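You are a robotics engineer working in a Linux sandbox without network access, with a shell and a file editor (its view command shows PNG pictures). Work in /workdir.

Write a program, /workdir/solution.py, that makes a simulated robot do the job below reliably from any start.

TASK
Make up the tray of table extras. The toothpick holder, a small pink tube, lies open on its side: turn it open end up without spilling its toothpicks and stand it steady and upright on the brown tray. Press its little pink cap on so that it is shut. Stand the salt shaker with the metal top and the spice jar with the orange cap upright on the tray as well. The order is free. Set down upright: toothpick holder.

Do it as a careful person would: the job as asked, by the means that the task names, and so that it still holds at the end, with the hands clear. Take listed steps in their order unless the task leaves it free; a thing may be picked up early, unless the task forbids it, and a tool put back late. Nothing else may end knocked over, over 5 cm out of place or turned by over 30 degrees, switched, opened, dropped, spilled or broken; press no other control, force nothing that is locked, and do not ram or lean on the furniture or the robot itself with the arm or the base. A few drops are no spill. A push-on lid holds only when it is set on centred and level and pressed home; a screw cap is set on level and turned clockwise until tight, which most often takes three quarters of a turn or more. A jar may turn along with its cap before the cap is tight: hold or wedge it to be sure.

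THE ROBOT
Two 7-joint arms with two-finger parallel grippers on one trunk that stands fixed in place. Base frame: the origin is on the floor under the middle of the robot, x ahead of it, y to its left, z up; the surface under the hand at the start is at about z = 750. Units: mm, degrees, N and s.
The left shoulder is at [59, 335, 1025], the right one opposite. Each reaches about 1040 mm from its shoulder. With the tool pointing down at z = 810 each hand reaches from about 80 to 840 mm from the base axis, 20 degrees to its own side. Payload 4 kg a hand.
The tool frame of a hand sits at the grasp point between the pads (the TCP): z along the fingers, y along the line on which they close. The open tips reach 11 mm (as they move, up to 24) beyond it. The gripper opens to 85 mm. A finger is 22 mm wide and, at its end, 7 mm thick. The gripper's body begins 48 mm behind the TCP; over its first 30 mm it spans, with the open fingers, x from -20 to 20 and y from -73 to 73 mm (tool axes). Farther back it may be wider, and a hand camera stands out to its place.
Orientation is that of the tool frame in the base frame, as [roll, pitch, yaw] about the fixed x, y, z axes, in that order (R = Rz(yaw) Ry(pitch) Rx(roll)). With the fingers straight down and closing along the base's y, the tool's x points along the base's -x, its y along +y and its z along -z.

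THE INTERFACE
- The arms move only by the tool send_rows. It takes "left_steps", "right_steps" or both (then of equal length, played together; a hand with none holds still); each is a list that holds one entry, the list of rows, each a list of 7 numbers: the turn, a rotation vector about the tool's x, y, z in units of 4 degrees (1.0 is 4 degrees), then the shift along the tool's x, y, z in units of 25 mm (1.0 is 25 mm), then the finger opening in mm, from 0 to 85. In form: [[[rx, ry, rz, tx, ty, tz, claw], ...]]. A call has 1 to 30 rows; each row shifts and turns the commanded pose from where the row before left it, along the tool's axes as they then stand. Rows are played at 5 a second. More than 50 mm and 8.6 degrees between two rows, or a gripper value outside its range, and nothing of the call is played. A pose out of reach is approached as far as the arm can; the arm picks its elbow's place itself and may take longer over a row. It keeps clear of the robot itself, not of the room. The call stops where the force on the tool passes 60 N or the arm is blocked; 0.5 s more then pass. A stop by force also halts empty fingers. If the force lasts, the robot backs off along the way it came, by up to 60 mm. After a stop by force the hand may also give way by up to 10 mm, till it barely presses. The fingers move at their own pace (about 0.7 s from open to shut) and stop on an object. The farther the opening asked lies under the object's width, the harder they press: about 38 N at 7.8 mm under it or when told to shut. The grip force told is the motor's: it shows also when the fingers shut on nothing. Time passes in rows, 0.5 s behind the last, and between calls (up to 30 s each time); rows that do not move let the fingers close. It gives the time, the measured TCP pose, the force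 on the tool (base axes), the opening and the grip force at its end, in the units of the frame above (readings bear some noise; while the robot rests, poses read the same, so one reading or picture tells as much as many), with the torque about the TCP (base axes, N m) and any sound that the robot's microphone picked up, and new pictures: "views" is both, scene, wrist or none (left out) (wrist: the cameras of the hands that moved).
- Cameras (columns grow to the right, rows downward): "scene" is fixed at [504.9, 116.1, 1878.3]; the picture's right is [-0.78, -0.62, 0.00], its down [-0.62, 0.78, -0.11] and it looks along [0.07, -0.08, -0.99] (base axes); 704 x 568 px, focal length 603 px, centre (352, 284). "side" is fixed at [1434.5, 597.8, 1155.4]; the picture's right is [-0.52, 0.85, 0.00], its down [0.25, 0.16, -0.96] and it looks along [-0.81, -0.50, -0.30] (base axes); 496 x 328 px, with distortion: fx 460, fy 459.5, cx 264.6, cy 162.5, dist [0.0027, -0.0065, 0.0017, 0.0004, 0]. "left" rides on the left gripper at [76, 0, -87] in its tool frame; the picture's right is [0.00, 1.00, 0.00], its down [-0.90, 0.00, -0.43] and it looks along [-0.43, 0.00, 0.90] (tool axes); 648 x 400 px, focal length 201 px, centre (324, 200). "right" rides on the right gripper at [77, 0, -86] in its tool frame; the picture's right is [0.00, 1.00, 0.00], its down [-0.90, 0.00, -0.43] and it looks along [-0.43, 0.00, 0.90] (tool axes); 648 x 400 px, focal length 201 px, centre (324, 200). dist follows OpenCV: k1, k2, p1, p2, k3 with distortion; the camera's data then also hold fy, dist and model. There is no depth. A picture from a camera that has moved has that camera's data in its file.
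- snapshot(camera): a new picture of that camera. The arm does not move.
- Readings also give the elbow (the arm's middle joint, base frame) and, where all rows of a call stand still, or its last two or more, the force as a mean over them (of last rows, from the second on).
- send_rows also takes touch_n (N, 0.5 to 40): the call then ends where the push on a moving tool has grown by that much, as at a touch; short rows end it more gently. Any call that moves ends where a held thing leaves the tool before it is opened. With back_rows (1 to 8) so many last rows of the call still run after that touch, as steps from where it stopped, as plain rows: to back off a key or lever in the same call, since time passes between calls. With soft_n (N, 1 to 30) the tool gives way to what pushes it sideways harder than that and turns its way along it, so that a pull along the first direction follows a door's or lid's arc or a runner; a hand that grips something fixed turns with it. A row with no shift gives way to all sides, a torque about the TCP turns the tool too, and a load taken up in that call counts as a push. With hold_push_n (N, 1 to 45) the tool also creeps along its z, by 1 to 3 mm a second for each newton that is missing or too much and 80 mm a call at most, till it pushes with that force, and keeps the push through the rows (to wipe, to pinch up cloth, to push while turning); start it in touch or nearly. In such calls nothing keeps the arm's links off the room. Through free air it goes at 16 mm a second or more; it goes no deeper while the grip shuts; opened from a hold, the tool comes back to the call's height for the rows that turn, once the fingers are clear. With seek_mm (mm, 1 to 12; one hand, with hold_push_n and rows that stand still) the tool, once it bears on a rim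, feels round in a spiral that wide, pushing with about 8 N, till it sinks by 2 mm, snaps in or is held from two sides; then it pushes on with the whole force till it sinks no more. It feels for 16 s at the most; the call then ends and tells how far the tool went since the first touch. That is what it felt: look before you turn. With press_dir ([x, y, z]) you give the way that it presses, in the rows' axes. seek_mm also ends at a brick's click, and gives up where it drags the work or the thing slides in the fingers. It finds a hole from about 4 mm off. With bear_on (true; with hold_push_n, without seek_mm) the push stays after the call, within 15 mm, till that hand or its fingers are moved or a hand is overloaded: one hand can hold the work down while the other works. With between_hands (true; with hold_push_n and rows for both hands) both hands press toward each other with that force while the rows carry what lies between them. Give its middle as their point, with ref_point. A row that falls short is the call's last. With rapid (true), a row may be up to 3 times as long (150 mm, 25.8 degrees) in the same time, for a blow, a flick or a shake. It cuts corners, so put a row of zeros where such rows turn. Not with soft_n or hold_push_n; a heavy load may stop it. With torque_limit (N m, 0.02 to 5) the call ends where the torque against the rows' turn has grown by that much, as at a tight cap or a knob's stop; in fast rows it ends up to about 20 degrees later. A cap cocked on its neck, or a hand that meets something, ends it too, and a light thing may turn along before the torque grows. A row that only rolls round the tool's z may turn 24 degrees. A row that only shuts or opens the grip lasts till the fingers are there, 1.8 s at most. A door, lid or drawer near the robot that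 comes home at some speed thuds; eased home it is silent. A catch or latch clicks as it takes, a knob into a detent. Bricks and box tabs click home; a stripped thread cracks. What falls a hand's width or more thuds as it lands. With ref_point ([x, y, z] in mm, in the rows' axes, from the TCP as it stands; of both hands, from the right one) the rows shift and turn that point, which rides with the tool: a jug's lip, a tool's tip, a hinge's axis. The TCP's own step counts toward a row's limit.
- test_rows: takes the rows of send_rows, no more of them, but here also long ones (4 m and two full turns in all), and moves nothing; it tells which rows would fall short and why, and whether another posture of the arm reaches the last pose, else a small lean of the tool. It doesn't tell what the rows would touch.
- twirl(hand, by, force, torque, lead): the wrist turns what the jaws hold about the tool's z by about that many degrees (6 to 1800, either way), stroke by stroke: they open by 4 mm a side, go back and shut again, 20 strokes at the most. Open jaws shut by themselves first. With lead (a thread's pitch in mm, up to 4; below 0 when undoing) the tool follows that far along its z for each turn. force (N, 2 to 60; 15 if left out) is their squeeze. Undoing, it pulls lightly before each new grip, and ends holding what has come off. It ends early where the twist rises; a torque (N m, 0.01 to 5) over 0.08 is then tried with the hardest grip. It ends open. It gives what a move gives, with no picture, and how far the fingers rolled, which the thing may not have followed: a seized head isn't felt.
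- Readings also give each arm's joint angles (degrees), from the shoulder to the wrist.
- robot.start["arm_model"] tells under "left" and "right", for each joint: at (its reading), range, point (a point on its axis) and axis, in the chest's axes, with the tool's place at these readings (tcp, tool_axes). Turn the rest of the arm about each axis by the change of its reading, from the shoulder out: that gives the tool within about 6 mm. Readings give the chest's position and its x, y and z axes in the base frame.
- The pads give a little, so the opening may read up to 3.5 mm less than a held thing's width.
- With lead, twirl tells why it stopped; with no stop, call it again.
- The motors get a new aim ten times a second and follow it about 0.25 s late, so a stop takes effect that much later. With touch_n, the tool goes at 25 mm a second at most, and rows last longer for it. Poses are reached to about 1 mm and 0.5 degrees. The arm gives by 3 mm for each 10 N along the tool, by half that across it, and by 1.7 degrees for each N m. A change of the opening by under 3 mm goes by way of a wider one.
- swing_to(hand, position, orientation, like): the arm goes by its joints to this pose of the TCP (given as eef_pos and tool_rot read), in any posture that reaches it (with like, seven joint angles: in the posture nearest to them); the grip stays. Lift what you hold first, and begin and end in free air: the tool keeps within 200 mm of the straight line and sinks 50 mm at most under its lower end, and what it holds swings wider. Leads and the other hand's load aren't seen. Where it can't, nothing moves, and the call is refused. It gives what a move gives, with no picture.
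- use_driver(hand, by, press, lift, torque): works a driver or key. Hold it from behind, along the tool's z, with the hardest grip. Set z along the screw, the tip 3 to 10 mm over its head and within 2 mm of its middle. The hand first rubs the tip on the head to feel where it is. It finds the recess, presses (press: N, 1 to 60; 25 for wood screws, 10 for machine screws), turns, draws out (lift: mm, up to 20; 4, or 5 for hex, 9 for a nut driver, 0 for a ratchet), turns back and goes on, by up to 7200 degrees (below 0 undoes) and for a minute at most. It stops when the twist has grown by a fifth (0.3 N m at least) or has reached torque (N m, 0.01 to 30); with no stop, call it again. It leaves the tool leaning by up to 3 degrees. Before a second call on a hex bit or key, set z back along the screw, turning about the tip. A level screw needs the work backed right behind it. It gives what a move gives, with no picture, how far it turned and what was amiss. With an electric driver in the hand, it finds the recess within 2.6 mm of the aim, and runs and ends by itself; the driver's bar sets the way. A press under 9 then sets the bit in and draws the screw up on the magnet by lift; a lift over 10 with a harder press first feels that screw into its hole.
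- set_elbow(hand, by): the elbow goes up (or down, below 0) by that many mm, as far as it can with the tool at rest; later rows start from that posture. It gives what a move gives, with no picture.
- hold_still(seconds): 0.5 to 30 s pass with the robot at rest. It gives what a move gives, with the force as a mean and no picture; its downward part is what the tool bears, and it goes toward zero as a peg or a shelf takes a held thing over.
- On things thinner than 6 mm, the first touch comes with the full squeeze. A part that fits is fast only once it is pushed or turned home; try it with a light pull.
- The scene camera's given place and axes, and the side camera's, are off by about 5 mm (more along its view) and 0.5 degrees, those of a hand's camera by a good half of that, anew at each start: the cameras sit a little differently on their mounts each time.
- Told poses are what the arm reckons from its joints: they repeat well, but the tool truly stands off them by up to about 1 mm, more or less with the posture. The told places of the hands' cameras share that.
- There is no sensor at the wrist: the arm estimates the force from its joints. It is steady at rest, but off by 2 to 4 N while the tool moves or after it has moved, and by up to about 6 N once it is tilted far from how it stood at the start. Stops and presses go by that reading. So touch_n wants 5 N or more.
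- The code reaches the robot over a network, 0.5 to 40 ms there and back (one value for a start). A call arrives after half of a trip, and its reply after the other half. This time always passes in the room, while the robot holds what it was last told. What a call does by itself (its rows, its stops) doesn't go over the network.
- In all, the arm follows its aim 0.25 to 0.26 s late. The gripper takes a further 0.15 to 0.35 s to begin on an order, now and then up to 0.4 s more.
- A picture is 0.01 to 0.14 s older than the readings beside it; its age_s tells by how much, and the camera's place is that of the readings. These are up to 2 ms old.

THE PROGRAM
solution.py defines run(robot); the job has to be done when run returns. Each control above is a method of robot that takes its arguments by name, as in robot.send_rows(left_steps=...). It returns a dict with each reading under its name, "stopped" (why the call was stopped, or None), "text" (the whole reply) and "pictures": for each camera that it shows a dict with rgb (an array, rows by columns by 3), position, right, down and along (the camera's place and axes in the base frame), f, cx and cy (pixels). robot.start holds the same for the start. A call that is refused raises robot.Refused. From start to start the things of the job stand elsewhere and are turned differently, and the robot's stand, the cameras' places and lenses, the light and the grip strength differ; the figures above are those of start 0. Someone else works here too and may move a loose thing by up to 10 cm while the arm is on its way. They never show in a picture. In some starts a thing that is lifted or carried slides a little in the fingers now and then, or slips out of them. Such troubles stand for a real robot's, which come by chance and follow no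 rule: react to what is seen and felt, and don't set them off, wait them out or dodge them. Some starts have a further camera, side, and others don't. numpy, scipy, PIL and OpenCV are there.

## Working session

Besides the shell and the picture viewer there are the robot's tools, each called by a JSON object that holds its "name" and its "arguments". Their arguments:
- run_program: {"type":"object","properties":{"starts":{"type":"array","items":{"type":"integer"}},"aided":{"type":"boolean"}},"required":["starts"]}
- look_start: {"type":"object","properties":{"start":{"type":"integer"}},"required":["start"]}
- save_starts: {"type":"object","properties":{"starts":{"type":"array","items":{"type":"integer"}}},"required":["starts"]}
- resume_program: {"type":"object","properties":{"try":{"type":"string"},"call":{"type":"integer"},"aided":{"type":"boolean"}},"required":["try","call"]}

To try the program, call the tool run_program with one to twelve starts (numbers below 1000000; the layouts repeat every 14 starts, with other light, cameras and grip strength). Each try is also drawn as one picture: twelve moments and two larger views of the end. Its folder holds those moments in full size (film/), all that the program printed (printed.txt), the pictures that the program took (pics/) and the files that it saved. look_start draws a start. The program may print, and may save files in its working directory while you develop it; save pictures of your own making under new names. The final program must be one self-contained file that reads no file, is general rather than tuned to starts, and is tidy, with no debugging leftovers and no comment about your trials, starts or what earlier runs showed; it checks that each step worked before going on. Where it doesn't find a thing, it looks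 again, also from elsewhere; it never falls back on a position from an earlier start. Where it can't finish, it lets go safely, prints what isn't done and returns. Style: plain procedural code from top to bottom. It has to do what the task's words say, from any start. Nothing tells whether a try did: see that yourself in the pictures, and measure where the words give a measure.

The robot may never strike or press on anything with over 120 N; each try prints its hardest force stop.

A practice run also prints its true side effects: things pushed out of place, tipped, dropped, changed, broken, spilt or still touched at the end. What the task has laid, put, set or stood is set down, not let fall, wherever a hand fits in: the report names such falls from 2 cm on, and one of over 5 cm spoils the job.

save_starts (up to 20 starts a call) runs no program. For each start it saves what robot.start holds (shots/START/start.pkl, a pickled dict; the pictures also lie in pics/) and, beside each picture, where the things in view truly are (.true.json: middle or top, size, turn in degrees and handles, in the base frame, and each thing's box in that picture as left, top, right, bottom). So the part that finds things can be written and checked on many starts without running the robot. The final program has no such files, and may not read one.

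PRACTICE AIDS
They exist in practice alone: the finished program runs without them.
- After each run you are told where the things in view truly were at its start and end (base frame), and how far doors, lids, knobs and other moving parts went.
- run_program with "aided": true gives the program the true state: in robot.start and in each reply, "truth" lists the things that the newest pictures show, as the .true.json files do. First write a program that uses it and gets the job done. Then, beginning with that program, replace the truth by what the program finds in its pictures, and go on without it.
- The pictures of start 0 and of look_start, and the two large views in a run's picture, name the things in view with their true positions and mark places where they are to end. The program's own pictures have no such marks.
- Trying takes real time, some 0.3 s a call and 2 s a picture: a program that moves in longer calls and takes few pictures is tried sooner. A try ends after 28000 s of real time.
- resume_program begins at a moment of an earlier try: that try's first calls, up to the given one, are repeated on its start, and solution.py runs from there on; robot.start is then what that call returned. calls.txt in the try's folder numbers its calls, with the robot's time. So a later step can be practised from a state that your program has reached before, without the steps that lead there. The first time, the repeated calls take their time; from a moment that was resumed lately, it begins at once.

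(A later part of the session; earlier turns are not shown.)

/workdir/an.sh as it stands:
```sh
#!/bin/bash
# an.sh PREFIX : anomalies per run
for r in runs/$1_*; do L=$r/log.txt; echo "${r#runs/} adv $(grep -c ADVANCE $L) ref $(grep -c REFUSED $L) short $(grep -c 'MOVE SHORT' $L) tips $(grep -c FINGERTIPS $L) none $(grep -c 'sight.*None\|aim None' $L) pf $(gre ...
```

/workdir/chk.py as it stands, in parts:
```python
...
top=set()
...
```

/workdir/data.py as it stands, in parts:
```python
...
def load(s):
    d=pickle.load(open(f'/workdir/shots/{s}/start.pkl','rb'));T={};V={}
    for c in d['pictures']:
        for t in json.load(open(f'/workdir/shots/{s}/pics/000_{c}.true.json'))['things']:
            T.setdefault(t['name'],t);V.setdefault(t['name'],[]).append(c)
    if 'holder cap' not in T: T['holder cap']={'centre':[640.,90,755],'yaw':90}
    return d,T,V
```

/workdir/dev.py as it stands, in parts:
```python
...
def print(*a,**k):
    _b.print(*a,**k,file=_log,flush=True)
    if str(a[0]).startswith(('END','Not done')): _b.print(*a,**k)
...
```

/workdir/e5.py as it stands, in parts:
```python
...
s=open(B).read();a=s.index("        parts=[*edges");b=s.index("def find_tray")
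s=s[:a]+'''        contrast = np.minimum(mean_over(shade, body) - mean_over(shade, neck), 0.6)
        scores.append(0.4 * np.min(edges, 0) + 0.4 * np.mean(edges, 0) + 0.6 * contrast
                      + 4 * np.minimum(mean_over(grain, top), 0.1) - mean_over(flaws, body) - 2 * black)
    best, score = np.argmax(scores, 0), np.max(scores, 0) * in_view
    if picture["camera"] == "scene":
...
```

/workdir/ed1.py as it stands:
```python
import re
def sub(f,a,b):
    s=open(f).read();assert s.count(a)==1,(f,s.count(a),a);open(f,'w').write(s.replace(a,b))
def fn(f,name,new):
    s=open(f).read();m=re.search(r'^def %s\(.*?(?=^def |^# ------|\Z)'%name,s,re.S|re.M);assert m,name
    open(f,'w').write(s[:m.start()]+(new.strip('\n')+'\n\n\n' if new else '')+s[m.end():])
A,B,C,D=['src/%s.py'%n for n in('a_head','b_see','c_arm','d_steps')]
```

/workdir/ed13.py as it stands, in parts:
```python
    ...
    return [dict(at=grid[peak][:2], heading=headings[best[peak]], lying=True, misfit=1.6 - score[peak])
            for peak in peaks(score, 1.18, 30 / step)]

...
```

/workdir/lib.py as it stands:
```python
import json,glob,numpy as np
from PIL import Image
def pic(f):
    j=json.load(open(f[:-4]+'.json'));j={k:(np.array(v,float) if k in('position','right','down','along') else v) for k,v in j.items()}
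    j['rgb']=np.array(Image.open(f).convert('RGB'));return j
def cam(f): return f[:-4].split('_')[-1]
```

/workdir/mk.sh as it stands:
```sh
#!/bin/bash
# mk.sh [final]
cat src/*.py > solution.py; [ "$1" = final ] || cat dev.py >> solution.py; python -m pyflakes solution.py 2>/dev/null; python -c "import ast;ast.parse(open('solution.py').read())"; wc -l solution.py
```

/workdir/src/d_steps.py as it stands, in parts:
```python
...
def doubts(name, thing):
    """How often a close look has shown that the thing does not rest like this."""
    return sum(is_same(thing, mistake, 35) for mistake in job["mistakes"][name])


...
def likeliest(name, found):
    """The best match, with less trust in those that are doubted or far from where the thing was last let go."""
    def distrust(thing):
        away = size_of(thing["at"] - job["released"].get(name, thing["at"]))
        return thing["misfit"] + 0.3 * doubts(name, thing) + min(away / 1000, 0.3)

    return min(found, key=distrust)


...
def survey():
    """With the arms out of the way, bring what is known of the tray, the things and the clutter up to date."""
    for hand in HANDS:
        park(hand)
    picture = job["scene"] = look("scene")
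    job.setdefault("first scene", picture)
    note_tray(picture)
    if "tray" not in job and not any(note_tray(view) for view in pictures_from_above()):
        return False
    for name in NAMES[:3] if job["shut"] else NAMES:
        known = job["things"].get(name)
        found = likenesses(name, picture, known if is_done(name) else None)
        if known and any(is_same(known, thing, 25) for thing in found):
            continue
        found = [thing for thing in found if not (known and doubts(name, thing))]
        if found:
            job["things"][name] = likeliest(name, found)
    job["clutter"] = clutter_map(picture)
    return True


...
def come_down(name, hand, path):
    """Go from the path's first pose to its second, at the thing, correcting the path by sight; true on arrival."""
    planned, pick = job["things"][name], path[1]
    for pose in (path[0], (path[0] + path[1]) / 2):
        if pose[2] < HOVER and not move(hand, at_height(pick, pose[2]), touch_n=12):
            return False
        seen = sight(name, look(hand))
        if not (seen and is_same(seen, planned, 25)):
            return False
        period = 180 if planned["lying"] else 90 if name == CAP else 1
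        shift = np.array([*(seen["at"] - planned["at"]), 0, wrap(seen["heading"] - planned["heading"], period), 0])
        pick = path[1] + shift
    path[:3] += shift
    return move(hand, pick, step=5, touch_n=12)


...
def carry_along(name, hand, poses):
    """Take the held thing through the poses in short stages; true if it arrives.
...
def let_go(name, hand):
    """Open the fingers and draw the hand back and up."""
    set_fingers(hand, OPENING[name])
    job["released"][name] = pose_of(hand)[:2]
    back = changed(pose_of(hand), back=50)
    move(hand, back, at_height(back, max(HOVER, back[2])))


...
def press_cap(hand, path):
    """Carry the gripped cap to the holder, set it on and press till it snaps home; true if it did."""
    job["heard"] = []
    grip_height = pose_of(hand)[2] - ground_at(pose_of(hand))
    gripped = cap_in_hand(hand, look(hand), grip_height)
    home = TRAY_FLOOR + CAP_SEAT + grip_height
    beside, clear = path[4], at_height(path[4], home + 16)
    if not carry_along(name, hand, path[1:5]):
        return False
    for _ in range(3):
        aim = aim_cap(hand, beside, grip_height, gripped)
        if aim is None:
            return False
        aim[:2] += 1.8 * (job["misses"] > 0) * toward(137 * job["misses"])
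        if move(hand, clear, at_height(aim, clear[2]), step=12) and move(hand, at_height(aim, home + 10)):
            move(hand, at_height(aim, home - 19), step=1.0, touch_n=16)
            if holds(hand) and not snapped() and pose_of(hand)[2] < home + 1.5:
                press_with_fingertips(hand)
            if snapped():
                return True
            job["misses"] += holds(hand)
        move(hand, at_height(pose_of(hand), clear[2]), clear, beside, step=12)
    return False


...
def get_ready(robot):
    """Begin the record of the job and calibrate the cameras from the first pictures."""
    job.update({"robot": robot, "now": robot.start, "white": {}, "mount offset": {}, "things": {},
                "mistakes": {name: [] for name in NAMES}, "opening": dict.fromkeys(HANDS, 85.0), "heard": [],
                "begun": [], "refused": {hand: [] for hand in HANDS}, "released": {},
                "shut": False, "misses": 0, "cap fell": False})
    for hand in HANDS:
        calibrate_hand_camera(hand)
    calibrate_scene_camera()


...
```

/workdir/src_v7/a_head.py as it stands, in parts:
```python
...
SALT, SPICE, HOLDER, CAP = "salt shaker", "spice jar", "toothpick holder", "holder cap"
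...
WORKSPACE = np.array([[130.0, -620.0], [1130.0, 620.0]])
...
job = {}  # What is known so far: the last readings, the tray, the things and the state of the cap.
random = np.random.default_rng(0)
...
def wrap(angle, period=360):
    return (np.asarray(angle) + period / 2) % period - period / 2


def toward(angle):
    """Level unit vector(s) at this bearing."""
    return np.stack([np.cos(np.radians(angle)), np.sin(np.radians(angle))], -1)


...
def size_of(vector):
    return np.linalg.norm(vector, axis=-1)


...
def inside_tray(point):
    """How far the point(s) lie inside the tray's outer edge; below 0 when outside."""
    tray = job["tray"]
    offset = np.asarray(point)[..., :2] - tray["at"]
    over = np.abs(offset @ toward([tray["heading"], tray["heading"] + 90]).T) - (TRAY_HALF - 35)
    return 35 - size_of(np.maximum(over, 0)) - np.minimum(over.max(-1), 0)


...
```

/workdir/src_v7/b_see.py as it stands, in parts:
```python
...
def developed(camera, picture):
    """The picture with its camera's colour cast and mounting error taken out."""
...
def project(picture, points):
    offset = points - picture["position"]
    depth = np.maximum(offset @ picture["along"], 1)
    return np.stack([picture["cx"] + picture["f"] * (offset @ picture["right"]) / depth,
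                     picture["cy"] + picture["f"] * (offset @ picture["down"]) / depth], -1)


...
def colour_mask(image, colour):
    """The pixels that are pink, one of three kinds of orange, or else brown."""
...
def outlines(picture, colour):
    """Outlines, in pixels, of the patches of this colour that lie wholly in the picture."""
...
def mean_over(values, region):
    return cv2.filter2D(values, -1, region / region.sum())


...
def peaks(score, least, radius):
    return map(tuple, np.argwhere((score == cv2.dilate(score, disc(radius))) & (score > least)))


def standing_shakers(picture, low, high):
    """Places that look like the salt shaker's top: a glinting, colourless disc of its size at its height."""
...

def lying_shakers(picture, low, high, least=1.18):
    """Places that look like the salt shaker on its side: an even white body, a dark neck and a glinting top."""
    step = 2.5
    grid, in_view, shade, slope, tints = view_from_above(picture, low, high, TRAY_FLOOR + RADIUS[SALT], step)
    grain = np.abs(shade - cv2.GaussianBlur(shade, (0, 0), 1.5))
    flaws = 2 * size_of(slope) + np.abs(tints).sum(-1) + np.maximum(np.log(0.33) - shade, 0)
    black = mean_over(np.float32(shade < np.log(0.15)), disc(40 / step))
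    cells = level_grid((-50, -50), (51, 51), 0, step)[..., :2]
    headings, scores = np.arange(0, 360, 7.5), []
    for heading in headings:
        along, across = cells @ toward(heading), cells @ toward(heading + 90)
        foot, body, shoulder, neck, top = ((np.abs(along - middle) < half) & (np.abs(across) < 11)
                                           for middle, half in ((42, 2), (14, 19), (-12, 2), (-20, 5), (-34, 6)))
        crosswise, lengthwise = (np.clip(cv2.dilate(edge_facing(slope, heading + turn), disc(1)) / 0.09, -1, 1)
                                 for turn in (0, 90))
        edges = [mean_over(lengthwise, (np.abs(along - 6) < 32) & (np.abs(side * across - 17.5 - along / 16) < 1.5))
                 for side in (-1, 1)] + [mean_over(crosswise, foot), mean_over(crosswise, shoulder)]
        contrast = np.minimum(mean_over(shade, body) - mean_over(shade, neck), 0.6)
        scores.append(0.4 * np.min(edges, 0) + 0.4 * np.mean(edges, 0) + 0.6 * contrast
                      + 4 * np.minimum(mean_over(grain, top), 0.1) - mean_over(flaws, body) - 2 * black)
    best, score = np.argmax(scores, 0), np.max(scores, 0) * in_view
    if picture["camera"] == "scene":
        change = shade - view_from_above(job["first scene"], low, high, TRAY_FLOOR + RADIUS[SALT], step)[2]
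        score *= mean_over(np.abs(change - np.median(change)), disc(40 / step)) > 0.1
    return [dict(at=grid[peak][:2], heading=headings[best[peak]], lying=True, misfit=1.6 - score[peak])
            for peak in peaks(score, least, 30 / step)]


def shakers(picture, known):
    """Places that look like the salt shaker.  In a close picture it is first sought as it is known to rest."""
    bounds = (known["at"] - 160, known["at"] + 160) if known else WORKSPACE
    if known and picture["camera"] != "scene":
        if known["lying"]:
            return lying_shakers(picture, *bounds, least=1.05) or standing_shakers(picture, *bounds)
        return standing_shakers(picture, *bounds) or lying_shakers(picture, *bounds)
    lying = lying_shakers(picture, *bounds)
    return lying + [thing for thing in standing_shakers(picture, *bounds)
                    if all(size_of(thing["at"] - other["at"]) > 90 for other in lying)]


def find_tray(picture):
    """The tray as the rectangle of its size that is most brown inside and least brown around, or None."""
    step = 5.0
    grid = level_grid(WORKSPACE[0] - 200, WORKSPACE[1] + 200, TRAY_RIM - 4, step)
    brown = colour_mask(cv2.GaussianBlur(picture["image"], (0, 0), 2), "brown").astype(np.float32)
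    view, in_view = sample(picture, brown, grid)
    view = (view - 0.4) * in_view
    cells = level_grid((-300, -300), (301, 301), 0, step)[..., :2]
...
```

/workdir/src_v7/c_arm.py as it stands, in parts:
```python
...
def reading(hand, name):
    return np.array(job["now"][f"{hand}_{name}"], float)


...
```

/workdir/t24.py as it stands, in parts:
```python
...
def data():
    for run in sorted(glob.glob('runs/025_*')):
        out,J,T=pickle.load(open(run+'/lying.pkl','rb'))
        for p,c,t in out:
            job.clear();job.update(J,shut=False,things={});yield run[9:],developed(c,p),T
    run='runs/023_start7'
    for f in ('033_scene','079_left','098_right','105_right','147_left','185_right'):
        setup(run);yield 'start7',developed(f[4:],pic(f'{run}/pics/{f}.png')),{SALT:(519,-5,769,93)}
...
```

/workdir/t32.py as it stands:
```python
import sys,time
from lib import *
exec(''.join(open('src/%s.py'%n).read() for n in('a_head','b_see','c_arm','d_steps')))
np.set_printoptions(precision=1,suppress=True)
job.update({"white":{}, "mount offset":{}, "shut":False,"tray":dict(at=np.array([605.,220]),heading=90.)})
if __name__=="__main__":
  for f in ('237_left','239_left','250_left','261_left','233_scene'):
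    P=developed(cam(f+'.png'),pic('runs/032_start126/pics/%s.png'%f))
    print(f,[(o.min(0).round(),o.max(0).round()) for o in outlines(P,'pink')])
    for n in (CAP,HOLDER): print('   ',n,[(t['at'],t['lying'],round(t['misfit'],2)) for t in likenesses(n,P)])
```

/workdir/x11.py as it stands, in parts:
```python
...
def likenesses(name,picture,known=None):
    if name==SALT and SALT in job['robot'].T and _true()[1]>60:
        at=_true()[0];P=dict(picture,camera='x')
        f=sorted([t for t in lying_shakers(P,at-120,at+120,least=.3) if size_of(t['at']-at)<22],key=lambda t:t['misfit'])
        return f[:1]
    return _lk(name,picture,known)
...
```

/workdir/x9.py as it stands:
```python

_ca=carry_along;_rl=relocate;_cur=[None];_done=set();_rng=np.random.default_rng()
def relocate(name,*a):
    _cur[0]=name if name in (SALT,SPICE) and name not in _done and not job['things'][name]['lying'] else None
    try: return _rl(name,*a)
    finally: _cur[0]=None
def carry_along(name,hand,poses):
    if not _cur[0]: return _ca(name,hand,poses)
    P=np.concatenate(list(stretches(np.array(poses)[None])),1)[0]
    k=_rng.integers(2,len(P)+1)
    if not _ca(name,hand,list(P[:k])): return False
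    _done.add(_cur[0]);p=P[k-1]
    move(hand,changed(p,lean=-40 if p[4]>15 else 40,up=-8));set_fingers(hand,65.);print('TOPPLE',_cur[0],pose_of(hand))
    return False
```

```bash
cd /workdir; cat > ed15.py <<'E'
from ed1 import *
sub(B,'''def lying_shakers(picture, low, high, least=1.18):
    """Places that look like the salt shaker on its side: an even white body, a dark neck and a glinting top."""
''','''def lying_shakers(picture, low, high, known=None):
    """Places that look like the salt shaker on its side: an even white body, a dark neck and a glinting top.

    It stands out little from the pale table, so less is asked where and how it is known to lie and, in the scene
    picture, where the table has changed near the place at which a hand last was at it.
    """
''')
sub(B,'''                      + 4 * np.minimum(mean_over(grain, top), 0.1) - mean_over(flaws, body) - 2 * black)
''','''                      + 4 * np.minimum(mean_over(grain, top), 0.1) - mean_over(flaws, body) - 2 * black)
        if known and abs(wrap(heading - known["heading"])) < 25:
            scores[-1] += 0.35 * (size_of(grid[..., :2] - known["at"]) < 22)
''')
sub(B,'''        score *= mean_over(np.abs(change''','''        score += 0.3 * (size_of(grid[..., :2] - job["handled"].get(SALT, np.inf)) < 250) * (inside_tray(grid) < 40)
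        score *= mean_over(np.abs(change''')
sub(B,'peaks(score, least, 30 / step)','peaks(score, 1.18, 30 / step)')
fn(B,'shakers','''
def shakers(picture, known):
    """Places that look like the salt shaker.  In a close picture it is first sought as it is known to rest.

    The top of a lying shaker also looks like a standing one, and a standing one's shadow like a lying one.
    """
    def beside(thing, others):
        return [other["misfit"] for other in others if size_of(thing["at"] - other["at"]) < 90]

    bounds = (known["at"] - 160, known["at"] + 160) if known else WORKSPACE
    standing = standing_shakers(picture, *bounds)
    if known and picture["camera"] != "scene":
        if known["lying"]:
            return lying_shakers(picture, *bounds, known) or standing
        return standing or lying_shakers(picture, *bounds)
    lying = [thing for thing in lying_shakers(picture, *bounds)
             if inside_tray(thing["at"]) > 40 or thing["misfit"] < min(beside(thing, standing), default=np.inf)]
    return lying + [thing for thing in standing if not beside(thing, lying)]
''')
sub(D,'''or far from where the thing was last let go."""''','''or far from where the thing was last handled."""''')
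sub(D,'job["released"].get','job["handled"].get')
sub(D,'job["released"][name] = pose_of','job["handled"][name] = pose_of')
sub(D,'"released": {}','"handled": {}')
sub(D,'''    path[:3] += shift
''','''    path[:3] += shift
    job["handled"][name] = pick[:2]
''')
sub(D,'''        found = [thing for thing in found if not (known and doubts(name, thing))]
''','''        found = [thing for thing in found if doubts(name, thing) < (1 if known else 3)]
''')
E
python ed15.py; ./mk.sh final; python chk.py; cat > t44.py <<'E'
from t32 import *
import pickle
rng=np.random.default_rng(0)
for f in sorted(glob.glob('runs/053_*/data.pkl')):
    A=pickle.load(open(f,'rb'));o=[];h=None
    for i,P in enumerate(A):
        P=dict(P,image=P['image'].astype(np.float32));at=P['true'];ly=P['tilt']>60
        if i==0: job['first scene']=P;job['tray']=A[1]['tray'];job['mistakes']={SALT:[]};continue
        job['handled']={SALT:at+70*toward(rng.uniform(0,360))}
        if P['camera']=='scene':
            F=likenesses(SALT,P);t=likeliest(SALT,F) if F else None
            ok=t and t['lying']==ly and size_of(t['at']-at)<14;h=t['heading'] if ok else None;last=at
            o.append('S' if ok else 'S!%s'%(t and (t['lying'],(t['at']-at).round().tolist())))
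        elif ly and h is not None and size_of(at-last)<5:
            F=likenesses(SALT,P,dict(at=at+rng.uniform(-6,6,2),heading=h+rng.uniform(-8,8),lying=True))
            o.append('%s%.0f/%.0f/%.2f'%('' if F[0]['lying'] else 'ST',size_of(F[0]['at']-at),wrap(F[0]['heading']-h),1.6-F[0]['misfit']) if F else 'none')
    print(f[14:17],*o,flush=True)
E
timeout 550 python t44.py
```

```text
1347 solution.py
unused top ['run']
move unused set() undefined {'step'} shadows set()
press_cap unused set() undefined {'name'} shadows set()
long [] blank3 0
162 S S S S S S
163 S 1/-8/1.54 2/0/1.70 S 0/-15/1.53 8/-15/1.59 S 1/0/1.44 4/0/1.37 none S 5/0/1.54 none S 4/-8/1.39 none S
165 S 1/8/1.59 3/8/1.32 S 4/0/1.73 5/0/1.62 S 6/0/1.70 4/0/1.72 3/0/1.66 S 2/8/1.70 2/15/1.58 S 4/0/1.39 8/8/1.32 S
166 S 4/0/1.31 6/0/1.36 S 3/8/1.53 2/15/1.40 S 6/0/1.59 2/8/1.53 3/0/1.33 S 3/8/1.52 1/8/1.42 S 8/0/1.50 3/8/1.36 S
169 S S S S 2/0/1.38 none S 2/8/1.32 none S
171 S S S S S S
174 S S 6/8/1.42 5/0/1.32 S 3/0/1.45 4/0/1.38 4/-15/1.29 S 6/-8/1.58 7/0/1.24 S 6/0/1.55 4/0/1.25 S
```

```bash
cd /workdir; cat > ed16.py <<'E'
from ed1 import *
sub(D,'carry_along(name, hand, path[1:5])','carry_along(CAP, hand, path[1:5])')
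sub(D,'''    for pose in (path[0], (path[0] + path[1]) / 2):
''','''    looks = 1 if name == SALT and planned["lying"] else 2  # Lower down, the hand's shadow hides a lying shaker.
    for pose in (path[0], (path[0] + path[1]) / 2)[:looks]:
''')
E
python ed16.py; ./mk.sh final; python chk.py; rm -rf src_v7; cp -r src src_v7; grep -v "sight .*m0\.[0-7]\|pick_up True\|^  mount\|TRUE #0\|: touch $" runs/051_start161/log.txt | sed 's/^ *//; s/  */ /g; s/ r-*0.0//' | awk '/ADVANCE holder/{f=1} f' | cut -c1-135 | head -32
```

```text
1348 solution.py
unused top ['run']
move unused set() undefined {'step'} shadows set()
long [] blank3 0
#159 t322 ADVANCE holder [843.6 139.7] LYING h35 m0.27
rated 101 ok 0.6s cost 2.8 r q[13, 43, -8, 46, -25, 68, 56] pick [713, 25, 890, 69, 39] put [713, 25, 890, 69, 39] lift 0
mouth_shade h36 1.20
rated 0 ok 0.0s 
rated 0 ok 0.0s 
NEARER
rated 398 ok 4.5s cost 20.1 r q[44, 50, 46, 48, -57, 49, 32] pick [837, 126, 777, 396, 49] put [830, -266, 781, 403, 49] lift 34
INHAND #173 holder [-1.6 -0.7 17.4] tilt 90 w 28.8 at [846. 132. 765.]
#194 t401 ADVANCE holder [ 840.5 -258.1] LYING h223 m0.28
rated 0 ok 0.0s 
rated 0 ok 0.0s 
NEARER
rated 200 ok 3.0s cost 7.2 r q[-1, 38, -1, 45, -14, 81, 44] pick [836, -262, 783, 403, 22] put [719, -303, 783, 419, 22] lift 30
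INHAND #203 holder [ 0.6 0.2 14.8] tilt 85 w 28.8 at [ 841. -257. 800.]
TRUE #209 t442 holder 721 -297 768 90 y 149.0
#215 t451 ADVANCE holder [ 720.4 -296.4] LYING h240 m0.34
rated 0 ok 0.0s 
rated 0 ok 0.0s 
NEARER
rated 200 ok 2.4s cost 6.0 r q[-17, 41, -26, 45, -3, 85, 59] pick [717, -302, 784, 420, 23] put [718, -299, 784, 419, 23] lift 30
INHAND #223 holder [ 0.1 -0.2 17.2] tilt 90 w 28.8 at [ 722. -297. 768.]
#233 t496 ADVANCE holder [ 722.4 -293. ] LYING h238 m0.33
rated 0 ok 0.0s 
rated 0 ok 0.0s 
NEARER
rated 196 ok 1.9s cost 7.9 r q[-13, 40, -24, 45, 1, 88, -126] pick [720, -297, 783, 238, -17] put [705, -299, 783, 251, -17] lift 30
INHAND #243 holder [ 0.7 -0.5 14.6] tilt 90 w 28.8 at [ 723. -294. 769.]
TRUE #248 t536 holder 706 -295 768 90 y 161.0
#254 t547 ADVANCE holder [ 706.3 -293.9] LYING h251 m0.15
rated 0 ok 0.0s 
rated 0 ok 0.0s 
NEARER
```

```bash
cd /workdir; ./mk.sh; cat x9.py >> solution.py
```

```text
1440 solution.py
```

{"name": "run_program", "arguments": {"starts": [155,157,160,161,163,166], "aided": true}}

```text
start 155: the program ran to its end; ended at 768 s after 336 calls; force stops 0; side effects: none; picture: runs/054_start155/film.png
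truly, at the start (base frame, mm): toothpick holder middle [429.0, -161.0, 764.0], turned -45.0 degrees; canteen tray middle [539.0, 73.0, 761.0], turned 5.0 degrees; salt shaker middle [930.0, 147.0, 794.0], turned 25.0 degrees; spice jar middle [941.0, -89.0, 800.0], turned -154.0 degrees; jug lid middle [632.0, -402.0, 970.0], turned 28.0 degrees; water jug middle [610.0, -414.0, 859.0], turned 28.0 degrees; curry plate middle [446.0, -317.0, 764.0], turned -50.0 degrees; holder cap middle [610.0, -140.0, 755.0], turned -90.0 degrees; jug lid middle [701.0, -570.0, 997.0], turned 2.0 degrees; yoghurt plate middle [446.0, -505.0, 764.0], turned -15.0 degrees; chicken scrap middle [780.0, -232.0, 765.0], turned -117.0 degrees; tumbler middle [680.0, 495.0, 796.0], turned -90.0 degrees; chicken bone middle [795.0, -239.0, 766.0], turned -142.0 degrees; chicken scrap middle [801.0, -259.0, 767.0], turned -70.0 degrees; water jug middle [679.0, -571.0, 869.0], turned 2.0 degrees
truly, at the end (base frame, mm): toothpick holder middle [555.0, -10.0, 785.0], turned -132.0 degrees; canteen tray middle [539.0, 73.0, 761.0], turned 5.0 degrees; salt shaker middle [665.0, 175.0, 798.0], turned 58.0 degrees; spice jar middle [500.0, 152.0, 804.0], turned 109.0 degrees; yoghurt plate middle [446.0, -505.0, 764.0], turned -15.0 degrees
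END #336 t768 cpu 104 True misses 0

start 157: the program ran to its end; ended at 663 s after 287 calls; force stops 0; side effects: none; picture: runs/054_start157/film.png
truly, at the start (base frame, mm): toothpick holder middle [379.0, -161.0, 764.0], turned -45.0 degrees; canteen tray middle [520.0, 170.0, 761.0], turned -90.0 degrees; salt shaker middle [890.0, 122.0, 794.0], turned -30.0 degrees; spice jar middle [815.0, 247.0, 800.0], turned 166.0 degrees; holder cap middle [560.0, -140.0, 755.0], turned -90.0 degrees; jug lid middle [582.0, -402.0, 970.0], turned 28.0 degrees; water jug middle [560.0, -414.0, 859.0], turned 28.0 degrees; chicken scrap middle [730.0, -232.0, 765.0], turned -117.0 degrees; curry plate middle [396.0, -317.0, 764.0], turned -50.0 degrees; chicken bone middle [745.0, -239.0, 766.0], turned -142.0 degrees; chicken scrap middle [751.0, -259.0, 767.0], turned -70.0 degrees; flatbread piece middle [765.0, -242.0, 758.0]; chicken scrap middle [772.0, -245.0, 765.0], turned -105.0 degrees; bread plate middle [775.0, -255.0, 764.0], turned -80.0 degrees; lid middle [815.0, 247.0, 844.0], turned 166.0 degrees; serving spoon middle [817.0, -257.0, 780.0], turned -125.0 degrees
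truly, at the end (base frame, mm): toothpick holder middle [434.0, 42.0, 785.0], turned -107.0 degrees; canteen tray middle [520.0, 170.0, 761.0], turned -90.0 degrees; salt shaker middle [564.0, 121.0, 798.0], turned -3.0 degrees; spice jar middle [526.0, 284.0, 804.0], turned -5.0 degrees; yoghurt plate middle [396.0, -505.0, 764.0], turned -15.0 degrees; jug lid middle [582.0, -402.0, 970.0], turned 28.0 degrees
END #287 t663 cpu 87 True misses 0

start 160: the program ran to its end; ended at 582 s after 267 calls; force stops 0; side effects: none; picture: runs/054_start160/film.png
truly, at the start (base frame, mm): toothpick holder middle [379.0, -161.0, 764.0], turned -45.0 degrees; canteen tray middle [460.0, 189.0, 761.0], turned -177.0 degrees; salt shaker middle [797.0, 11.0, 794.0], turned -166.0 degrees; spice jar middle [850.0, 229.0, 800.0], turned 72.0 degrees; jug lid middle [582.0, -402.0, 970.0], turned 28.0 degrees; holder cap middle [560.0, -140.0, 755.0], turned -90.0 degrees; water jug middle [560.0, -414.0, 859.0], turned 28.0 degrees; curry plate middle [396.0, -317.0, 764.0], turned -50.0 degrees; chicken scrap middle [730.0, -232.0, 765.0], turned -117.0 degrees; chicken bone middle [745.0, -239.0, 766.0], turned -142.0 degrees; chicken scrap middle [751.0, -259.0, 767.0], turned -70.0 degrees; flatbread piece middle [765.0, -242.0, 758.0]; chicken scrap middle [772.0, -245.0, 765.0], turned -105.0 degrees; bread plate middle [775.0, -255.0, 764.0], turned -80.0 degrees; lid middle [850.0, 229.0, 844.0], turned 72.0 degrees; tumbler middle [630.0, 495.0, 796.0], turned -90.0 degrees
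truly, at the end (base frame, mm): toothpick holder middle [468.0, 154.0, 785.0], turned -98.0 degrees; canteen tray middle [460.0, 189.0, 761.0], turned -177.0 degrees; salt shaker middle [592.0, 274.0, 798.0], turned -154.0 degrees; spice jar middle [608.0, 90.0, 804.0], turned 130.0 degrees; yoghurt plate middle [396.0, -505.0, 764.0], turned -15.0 degrees; jug lid middle [582.0, -402.0, 970.0], turned 28.0 degrees
END #267 t582 cpu 71 True misses 0

start 161: the program ran to its end; ended at 780 s after 364 calls; force stops 0; side effects: none; picture: runs/054_start161/film.png
truly, at the start (base frame, mm): toothpick holder middle [821.0, 111.0, 764.0], turned 135.0 degrees; canteen tray middle [704.0, -191.0, 761.0], turned 6.0 degrees; salt shaker middle [214.0, 102.0, 794.0], turned -143.0 degrees; spice jar middle [327.0, -37.0, 800.0], turned 64.0 degrees; serving spoon middle [383.0, 207.0, 780.0], turned 56.0 degrees; chicken bone middle [455.0, 189.0, 766.0], turned 38.0 degrees; chicken scrap middle [428.0, 195.0, 765.0], turned 75.0 degrees; chicken scrap middle [449.0, 209.0, 767.0], turned 110.0 degrees; chicken scrap middle [470.0, 182.0, 765.0], turned 63.0 degrees; bread plate middle [425.0, 205.0, 764.0], turned 100.0 degrees; flatbread piece middle [435.0, 192.0, 758.0]; lid middle [327.0, -37.0, 844.0], turned 64.0 degrees; jug lid middle [617.0, 353.0, 970.0], turned -152.0 degrees; water jug middle [640.0, 364.0, 859.0], turned -152.0 degrees; mug middle [435.0, -525.0, 797.0], turned -70.0 degrees; holder cap middle [640.0, 90.0, 755.0], turned 90.0 degrees
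truly, at the end (base frame, mm): toothpick holder middle [556.0, -129.0, 785.0], turned -57.0 degrees; canteen tray middle [704.0, -191.0, 761.0], turned 6.0 degrees; salt shaker middle [581.0, -284.0, 798.0], turned -60.0 degrees; spice jar middle [702.0, -262.0, 804.0], turned -5.0 degrees; jug lid middle [549.0, 520.0, 997.0], turned -178.0 degrees; small bowl middle [288.0, -515.0, 781.0], turned 90.0 degrees; tub lid middle [275.0, 600.0, 754.0], turned 98.0 degrees; tumbler middle [265.0, -400.0, 796.0], turned 90.0 degrees; mug middle [435.0, -525.0, 797.0], turned -70.0 degrees; chicken piece middle [343.0, 416.0, 776.0], turned 152.0 degrees; food tub middle [351.0, 395.0, 788.0], turned 129.0 degrees; chicken piece middle [342.0, 378.0, 777.0], turned 130.0 degrees; potato piece middle [373.0, 397.0, 777.0], turned 52.0 degrees; underplate middle [348.0, 391.0, 764.0], turned 110.0 degrees
END #364 t780 cpu 101 True misses 0

start 163: the program ran to its end; ended at 681 s after 309 calls; force stops 0; side effects: none; picture: runs/054_start163/film.png
truly, at the start (base frame, mm): toothpick holder middle [379.0, -111.0, 764.0], turned -45.0 degrees; canteen tray middle [440.0, 182.0, 761.0], turned 101.0 degrees; salt shaker middle [680.0, 131.0, 794.0], turned -17.0 degrees; spice jar middle [957.0, 62.0, 800.0], turned 29.0 degrees; jug lid middle [582.0, -352.0, 970.0], turned 28.0 degrees; holder cap middle [560.0, -90.0, 755.0], turned -90.0 degrees; water jug middle [560.0, -364.0, 859.0], turned 28.0 degrees; curry plate middle [396.0, -267.0, 764.0], turned -50.0 degrees; chicken scrap middle [730.0, -182.0, 765.0], turned -117.0 degrees; chicken bone middle [745.0, -189.0, 766.0], turned -142.0 degrees; chicken scrap middle [751.0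, -209.0, 767.0], turned -70.0 degrees; flatbread piece middle [765.0, -192.0, 758.0]; chicken scrap middle [772.0, -195.0, 765.0], turned -105.0 degrees; bread plate middle [775.0, -205.0, 764.0], turned -80.0 degrees; serving spoon middle [817.0, -207.0, 780.0], turned -125.0 degrees; jug lid middle [651.0, -520.0, 997.0], turned 2.0 degrees
truly, at the end (base frame, mm): toothpick holder middle [426.0, 45.0, 785.0], turned 152.0 degrees; canteen tray middle [440.0, 182.0, 761.0], turned 101.0 degrees; salt shaker middle [507.0, 277.0, 798.0], turned -155.0 degrees; spice jar middle [537.0, 132.0, 804.0], turned -127.0 degrees; yoghurt plate middle [396.0, -455.0, 764.0], turned -15.0 degrees; paper scrap middle [425.0, -697.0, 751.0], its own corners [[428.0, -664.0, 750.0], [392.0, -705.0, 750.0], [423.0, -731.0, 750.0], [458.0, -689.0, 750.0]], 100% lying open
END #309 t681 cpu 88 True misses 0

start 166: the program ran to its end; ended at 729 s after 333 calls; force stops 0; side effects: none; picture: runs/054_start166/film.png
truly, at the start (base frame, mm): toothpick holder middle [821.0, 111.0, 764.0], turned 135.0 degrees; canteen tray middle [691.0, -162.0, 761.0], turned 90.0 degrees; salt shaker middle [581.0, 171.0, 794.0], turned 131.0 degrees; spice jar middle [226.0, -142.0, 800.0], turned -65.0 degrees; jug lid middle [617.0, 353.0, 970.0], turned -152.0 degrees; chicken scrap middle [449.0, 209.0, 767.0], turned 110.0 degrees; chicken bone middle [455.0, 189.0, 766.0], turned 38.0 degrees; chicken scrap middle [470.0, 182.0, 765.0], turned 63.0 degrees; chicken scrap middle [428.0, 195.0, 765.0], turned 75.0 degrees; bread plate middle [425.0, 205.0, 764.0], turned 100.0 degrees; flatbread piece middle [435.0, 192.0, 758.0]; water jug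 middle [640.0, 364.0, 859.0], turned -152.0 degrees; serving spoon middle [383.0, 207.0, 780.0], turned 56.0 degrees; jug lid middle [549.0, 520.0, 997.0], turned -178.0 degrees; potato piece middle [373.0, 397.0, 777.0], turned 52.0 degrees; food tub middle [351.0, 395.0, 788.0], turned 129.0 degrees
truly, at the end (base frame, mm): toothpick holder middle [590.0, -57.0, 785.0], turned 59.0 degrees; canteen tray middle [691.0, -162.0, 761.0], turned 90.0 degrees; salt shaker middle [673.0, -134.0, 798.0], turned 46.0 degrees; spice jar middle [613.0, -288.0, 804.0], turned -168.0 degrees; jug lid middle [549.0, 520.0, 997.0], turned -178.0 degrees; small bowl middle [288.0, -515.0, 781.0], turned 90.0 degrees; tub lid middle [275.0, 600.0, 754.0], turned 98.0 degrees; tumbler middle [265.0, -400.0, 796.0], turned 90.0 degrees; mug middle [435.0, -525.0, 797.0], turned -70.0 degrees; chicken piece middle [343.0, 416.0, 776.0], turned 152.0 degrees; food tub middle [351.0, 395.0, 788.0], turned 129.0 degrees; chicken piece middle [342.0, 378.0, 777.0], turned 130.0 degrees; potato piece middle [373.0, 397.0, 777.0], turned 52.0 degrees; underplate middle [348.0, 391.0, 764.0], turned 110.0 degrees
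END #333 t729 cpu 86 True misses 4
```

```bash
cd /workdir; ./an.sh 054; for r in runs/054_*; do echo -n "${r#runs/054_} topples: $(grep -c TOPPLE $r/log.txt) orange:"; grep -h "orange\|ADVANCE spice" $r/log.txt | awk '/ADV/{printf " |"} /orange/{printf " %s",$2}'; echo; done; sed 's/^ *//; s/  */ /g; s/ r-*0.0//' runs/054_start166/log.txt | awk '/ADVANCE cap/{f=1} f' | grep -v "rated\|mouth" | cut -c1-125 | head -34
```

```text
054_start155 adv 12 none 1 pf 1.46 1.17 1.07 
054_start157 adv 9 short 2 blocked 3.59 1.19 1.02 
054_start160 adv 8 short 1 blocked 1.67 1.17 1.01 
054_start161 adv 12 short 4 none 1 blocked 4 shade 1.12 0.98 
054_start163 adv 10.62 1.20 0.99 
054_start166 adv 10 short 2 blocked 3 shade 1.19 0.99 
start155 topples: 2 orange: | 50 89 88 87 | | |
start157 topples: 2 orange: | 83 83 82 96 | |
start160 topples: 2 orange: | 100 99 99 98 | |
start161 topples: 2 orange: | 104 75 | 92 85 100 87 | |
start163 topples: 2 orange: | 95 90 90 | |
start166 topples: 2 orange: | 84 | |
#227 t499 ADVANCE cap [636.4 88. ] h2 m0.20
#232 t517 sight cap [638.9 89.4] h-1 m0.20
#234 t520 sight cap [638.9 90. ] h-0 m0.17
INHAND #236 cap [-0.4 0.6 22.1] tilt 2 w 28.8 at [638. 90. 756.]
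#236 t525 pick_up True [638.7 89.4 778.1 -90.5 -0.4] w 28.8
cap in hand -2.1
cap in hand -2.1
cap in hand -1.5
#246 t533 aim [588.4 -58.9 811.1 237. 0. ] holder [589.6 -57.1] h237 m0.31
#249 t542 send_rows l [588.7 -59.6 843.3] F [-2.0, -2.1, 1.7] w 28.8 stopped in row 22 (left hand): touch 
cap in hand -1.5
cap in hand -0.5
#254 t548 aim [587.6 -58.3 811.1 238.1 0. ] holder [588.8 -56.5] h238 m0.31
#257 t556 send_rows l [587.1 -57.3 843.6] F [0.8, -0.5, 2.2] w 28.8 stopped in row 20 (left hand): touch 
cap in hand -0.9
cap in hand -1.1
#262 t561 aim [588. -59. 811.1 237.9 0. ] holder [589.1 -57.2] h238 m0.31
#265 t570 send_rows l [590.1 -63.4 843.3] F [-0.2, 0.3, 2.6] w 28.8 stopped in row 23 (left hand): touch 
TRUE #266 t573 holder 590 -56 785 0 y 59.0
INHAND #266 cap [-0.6 0.5 21.7] tilt 5 w 28.8 at [617. -5. 788.]
#268 t579 send_rows l [617.6 -6.6 782.2] F [-0.8, 0.8, 1.2] w 28.8 stopped in row 23 (left hand): touch 
#274 t590 ADVANCE cap [614.6 -9. ] h62 m0.30
#280 t614 sight cap [617. -7.] h-26 m0.20
#282 t617 sight cap [617.1 -6.3] h63 m0.15
#284 t622 pick_up True [ 617.1 -7.3 781.3 -117. -0.1] w 28.8
cap in hand -0.9
cap in hand -1.3
cap in hand -1.1
#292 t628 aim [589. -56.8 811.1 238. 0. ] holder [589.5 -56. ] h238 m0.31
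#295 t636 send_rows r [593.2 -53.2 842.8] F [-0.4, -0.2, 2.7] w 28.8 stopped in row 22 (right hand): touch 
TRUE #295 t636 holder 592 -55 786 3 y 59.0
INHAND #295 cap [-1.6 -0.6 21.8] tilt 1 w 28.8 at [595. -52. 821.]
cap in hand -1.5
cap in hand -1.3
```

```bash
cd /workdir; cat > t45.py <<'E'
from t32 import *
import re
def held(R):
    job['white']={}
    for c in ('left','right'): developed(c,pic(R+'/pics/000_%s.png'%c))
    for f in sorted(glob.glob(R+'/pics/*t.png'))[2:]:
        P=developed(cam(f),pic(f))
        if colour_mask(P['image'],'orange')[230:340,280:370].mean()>.3 and P['image'][330:390,230:260].mean()<.2: yield f,P
if __name__=='__main__':
  T=[]
  for R in ('runs/054_start155','runs/054_start157','runs/054_start161'):
    for f,P in list(held(R))[:6]:
        im=np.uint8(np.clip(P['image']*300,0,255))
        for o in outlines(P,'deep orange'): cv2.polylines(im,[np.int32(o)],True,(0,255,0),1)
        T.append(im[190:380,230:420])
  O=Image.new('RGB',(190*7,190*((len(T)+6)//7)))
  for k,t in enumerate(T): O.paste(Image.fromarray(t),(k%7*190,k//7*190))
  O.save('v/m.png')
E
python t45.py; grep "INHAND.*spice" runs/054_start161/log.txt | head -3
```

```text
      INHAND #50 spice [-7.5  0.  12.3] tilt 0 w 41.6 at [327. -37. 800.]
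      INHAND #52 spice [-15.7  -0.8  40.8] tilt 2 w 41.2 at [354. -43. 805.]
      INHAND #72 spice [-3.7 -0.8 13.4] tilt 0 w 43.2 at [411. -65. 800.]
```

View /workdir/v/m.png

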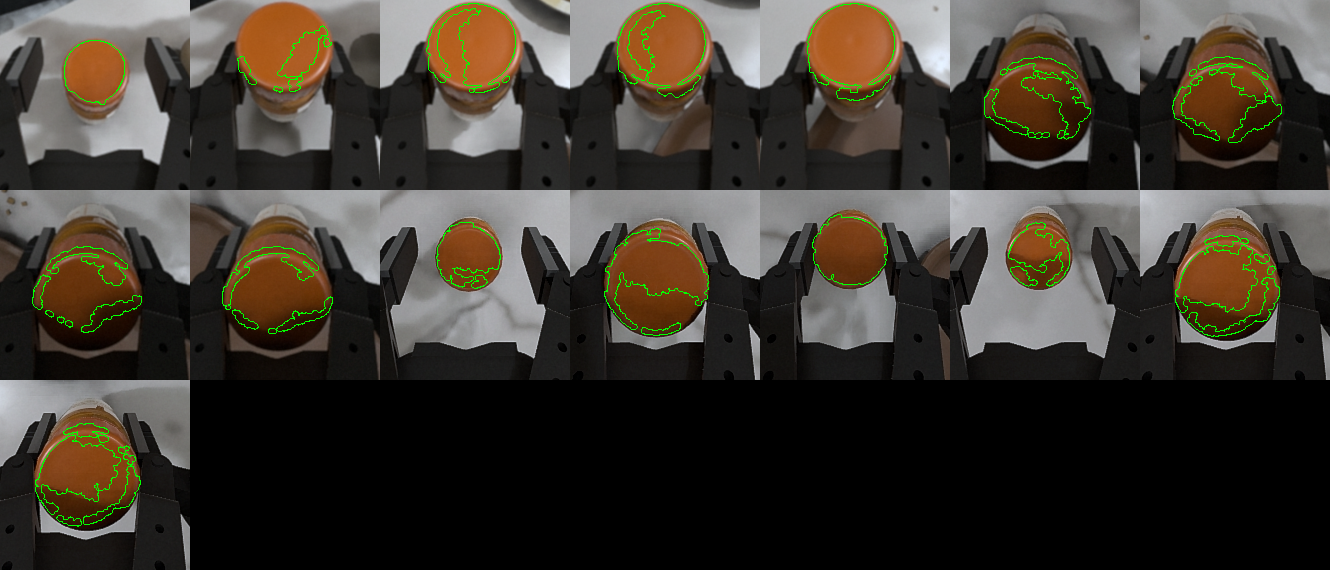

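```bash
cd /workdir; cat > ed17.py <<'E'
from ed1 import *
fn(D,'orange_width','''
def orange_width(hand):
    """How many pixels wide the orange cap of the jar between the fingers shows."""
    picture = look(hand)
    column, row = project(picture, reading(hand, "eef_pos")).astype(int)
    between = cv2.GaussianBlur(picture["image"], (0, 0), 1.5)[row - 70:row + 100, column - 70:column + 70]
    _, saturation, value = cv2.split(cv2.cvtColor(between, cv2.COLOR_RGB2HSV))
    return np.sum(np.sum((saturation > 0.62) & (value > 0.06), 0) > 15)
''')
E
python ed17.py; cat > t46.py <<'E'
from t45 import *
for R in sorted(glob.glob('runs/054_*'))+['runs/052_start161']:
    o=[]
    try:
      for f,P in held(R):
        A=np.array([P['right'],P['down'],P['along']]);x=-.9*A[1]-.43*A[2];z=-.43*A[1]+.9*A[2]
        look=lambda h:P;job['now']={'x_eef_pos':P['position']-76*x+87*z}
        o.append('%s:%d'%(f.split('/')[-1][:3],orange_width('x')))
    except FileNotFoundError: pass
    print(R[-3:],*o)
E
python t46.py
```

```text
Traceback (most recent call last):
  File "/workdir/t46.py", line 8, in <module>
    o.append('%s:%d'%(f.split('/')[-1][:3],orange_width('x')))
                                           ~~~~~~~~~~~~^^^^^
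  File "<string>", line 993, in orange_width
  File "<string>", line 149, in look
KeyError: 'robot'
```

```bash
cd /workdir; sed -i 's/look=lambda h:P;/orange_width.__globals__["look"]=lambda h:P;/' t46.py; python t46.py
```

```text
155 127:60 131:91 136:88 138:87 140:87
157 026:106 029:108 032:109 034:110
160 079:60 082:102 088:100 090:102 092:103
161 062:61 066:106 070:75 089:59 092:106 095:106 097:107 099:106
163 127:58 130:95 140:90 142:90
166 024:56 028:86
161
```

```bash
cd /workdir; ./mk.sh final; python chk.py; rm -rf src_v8; cp -r src src_v8; cp solution.py sol_final3.py
```

```text
1349 solution.py
unused top ['run']
move unused set() undefined {'step'} shadows set()
long [] blank3 0
```

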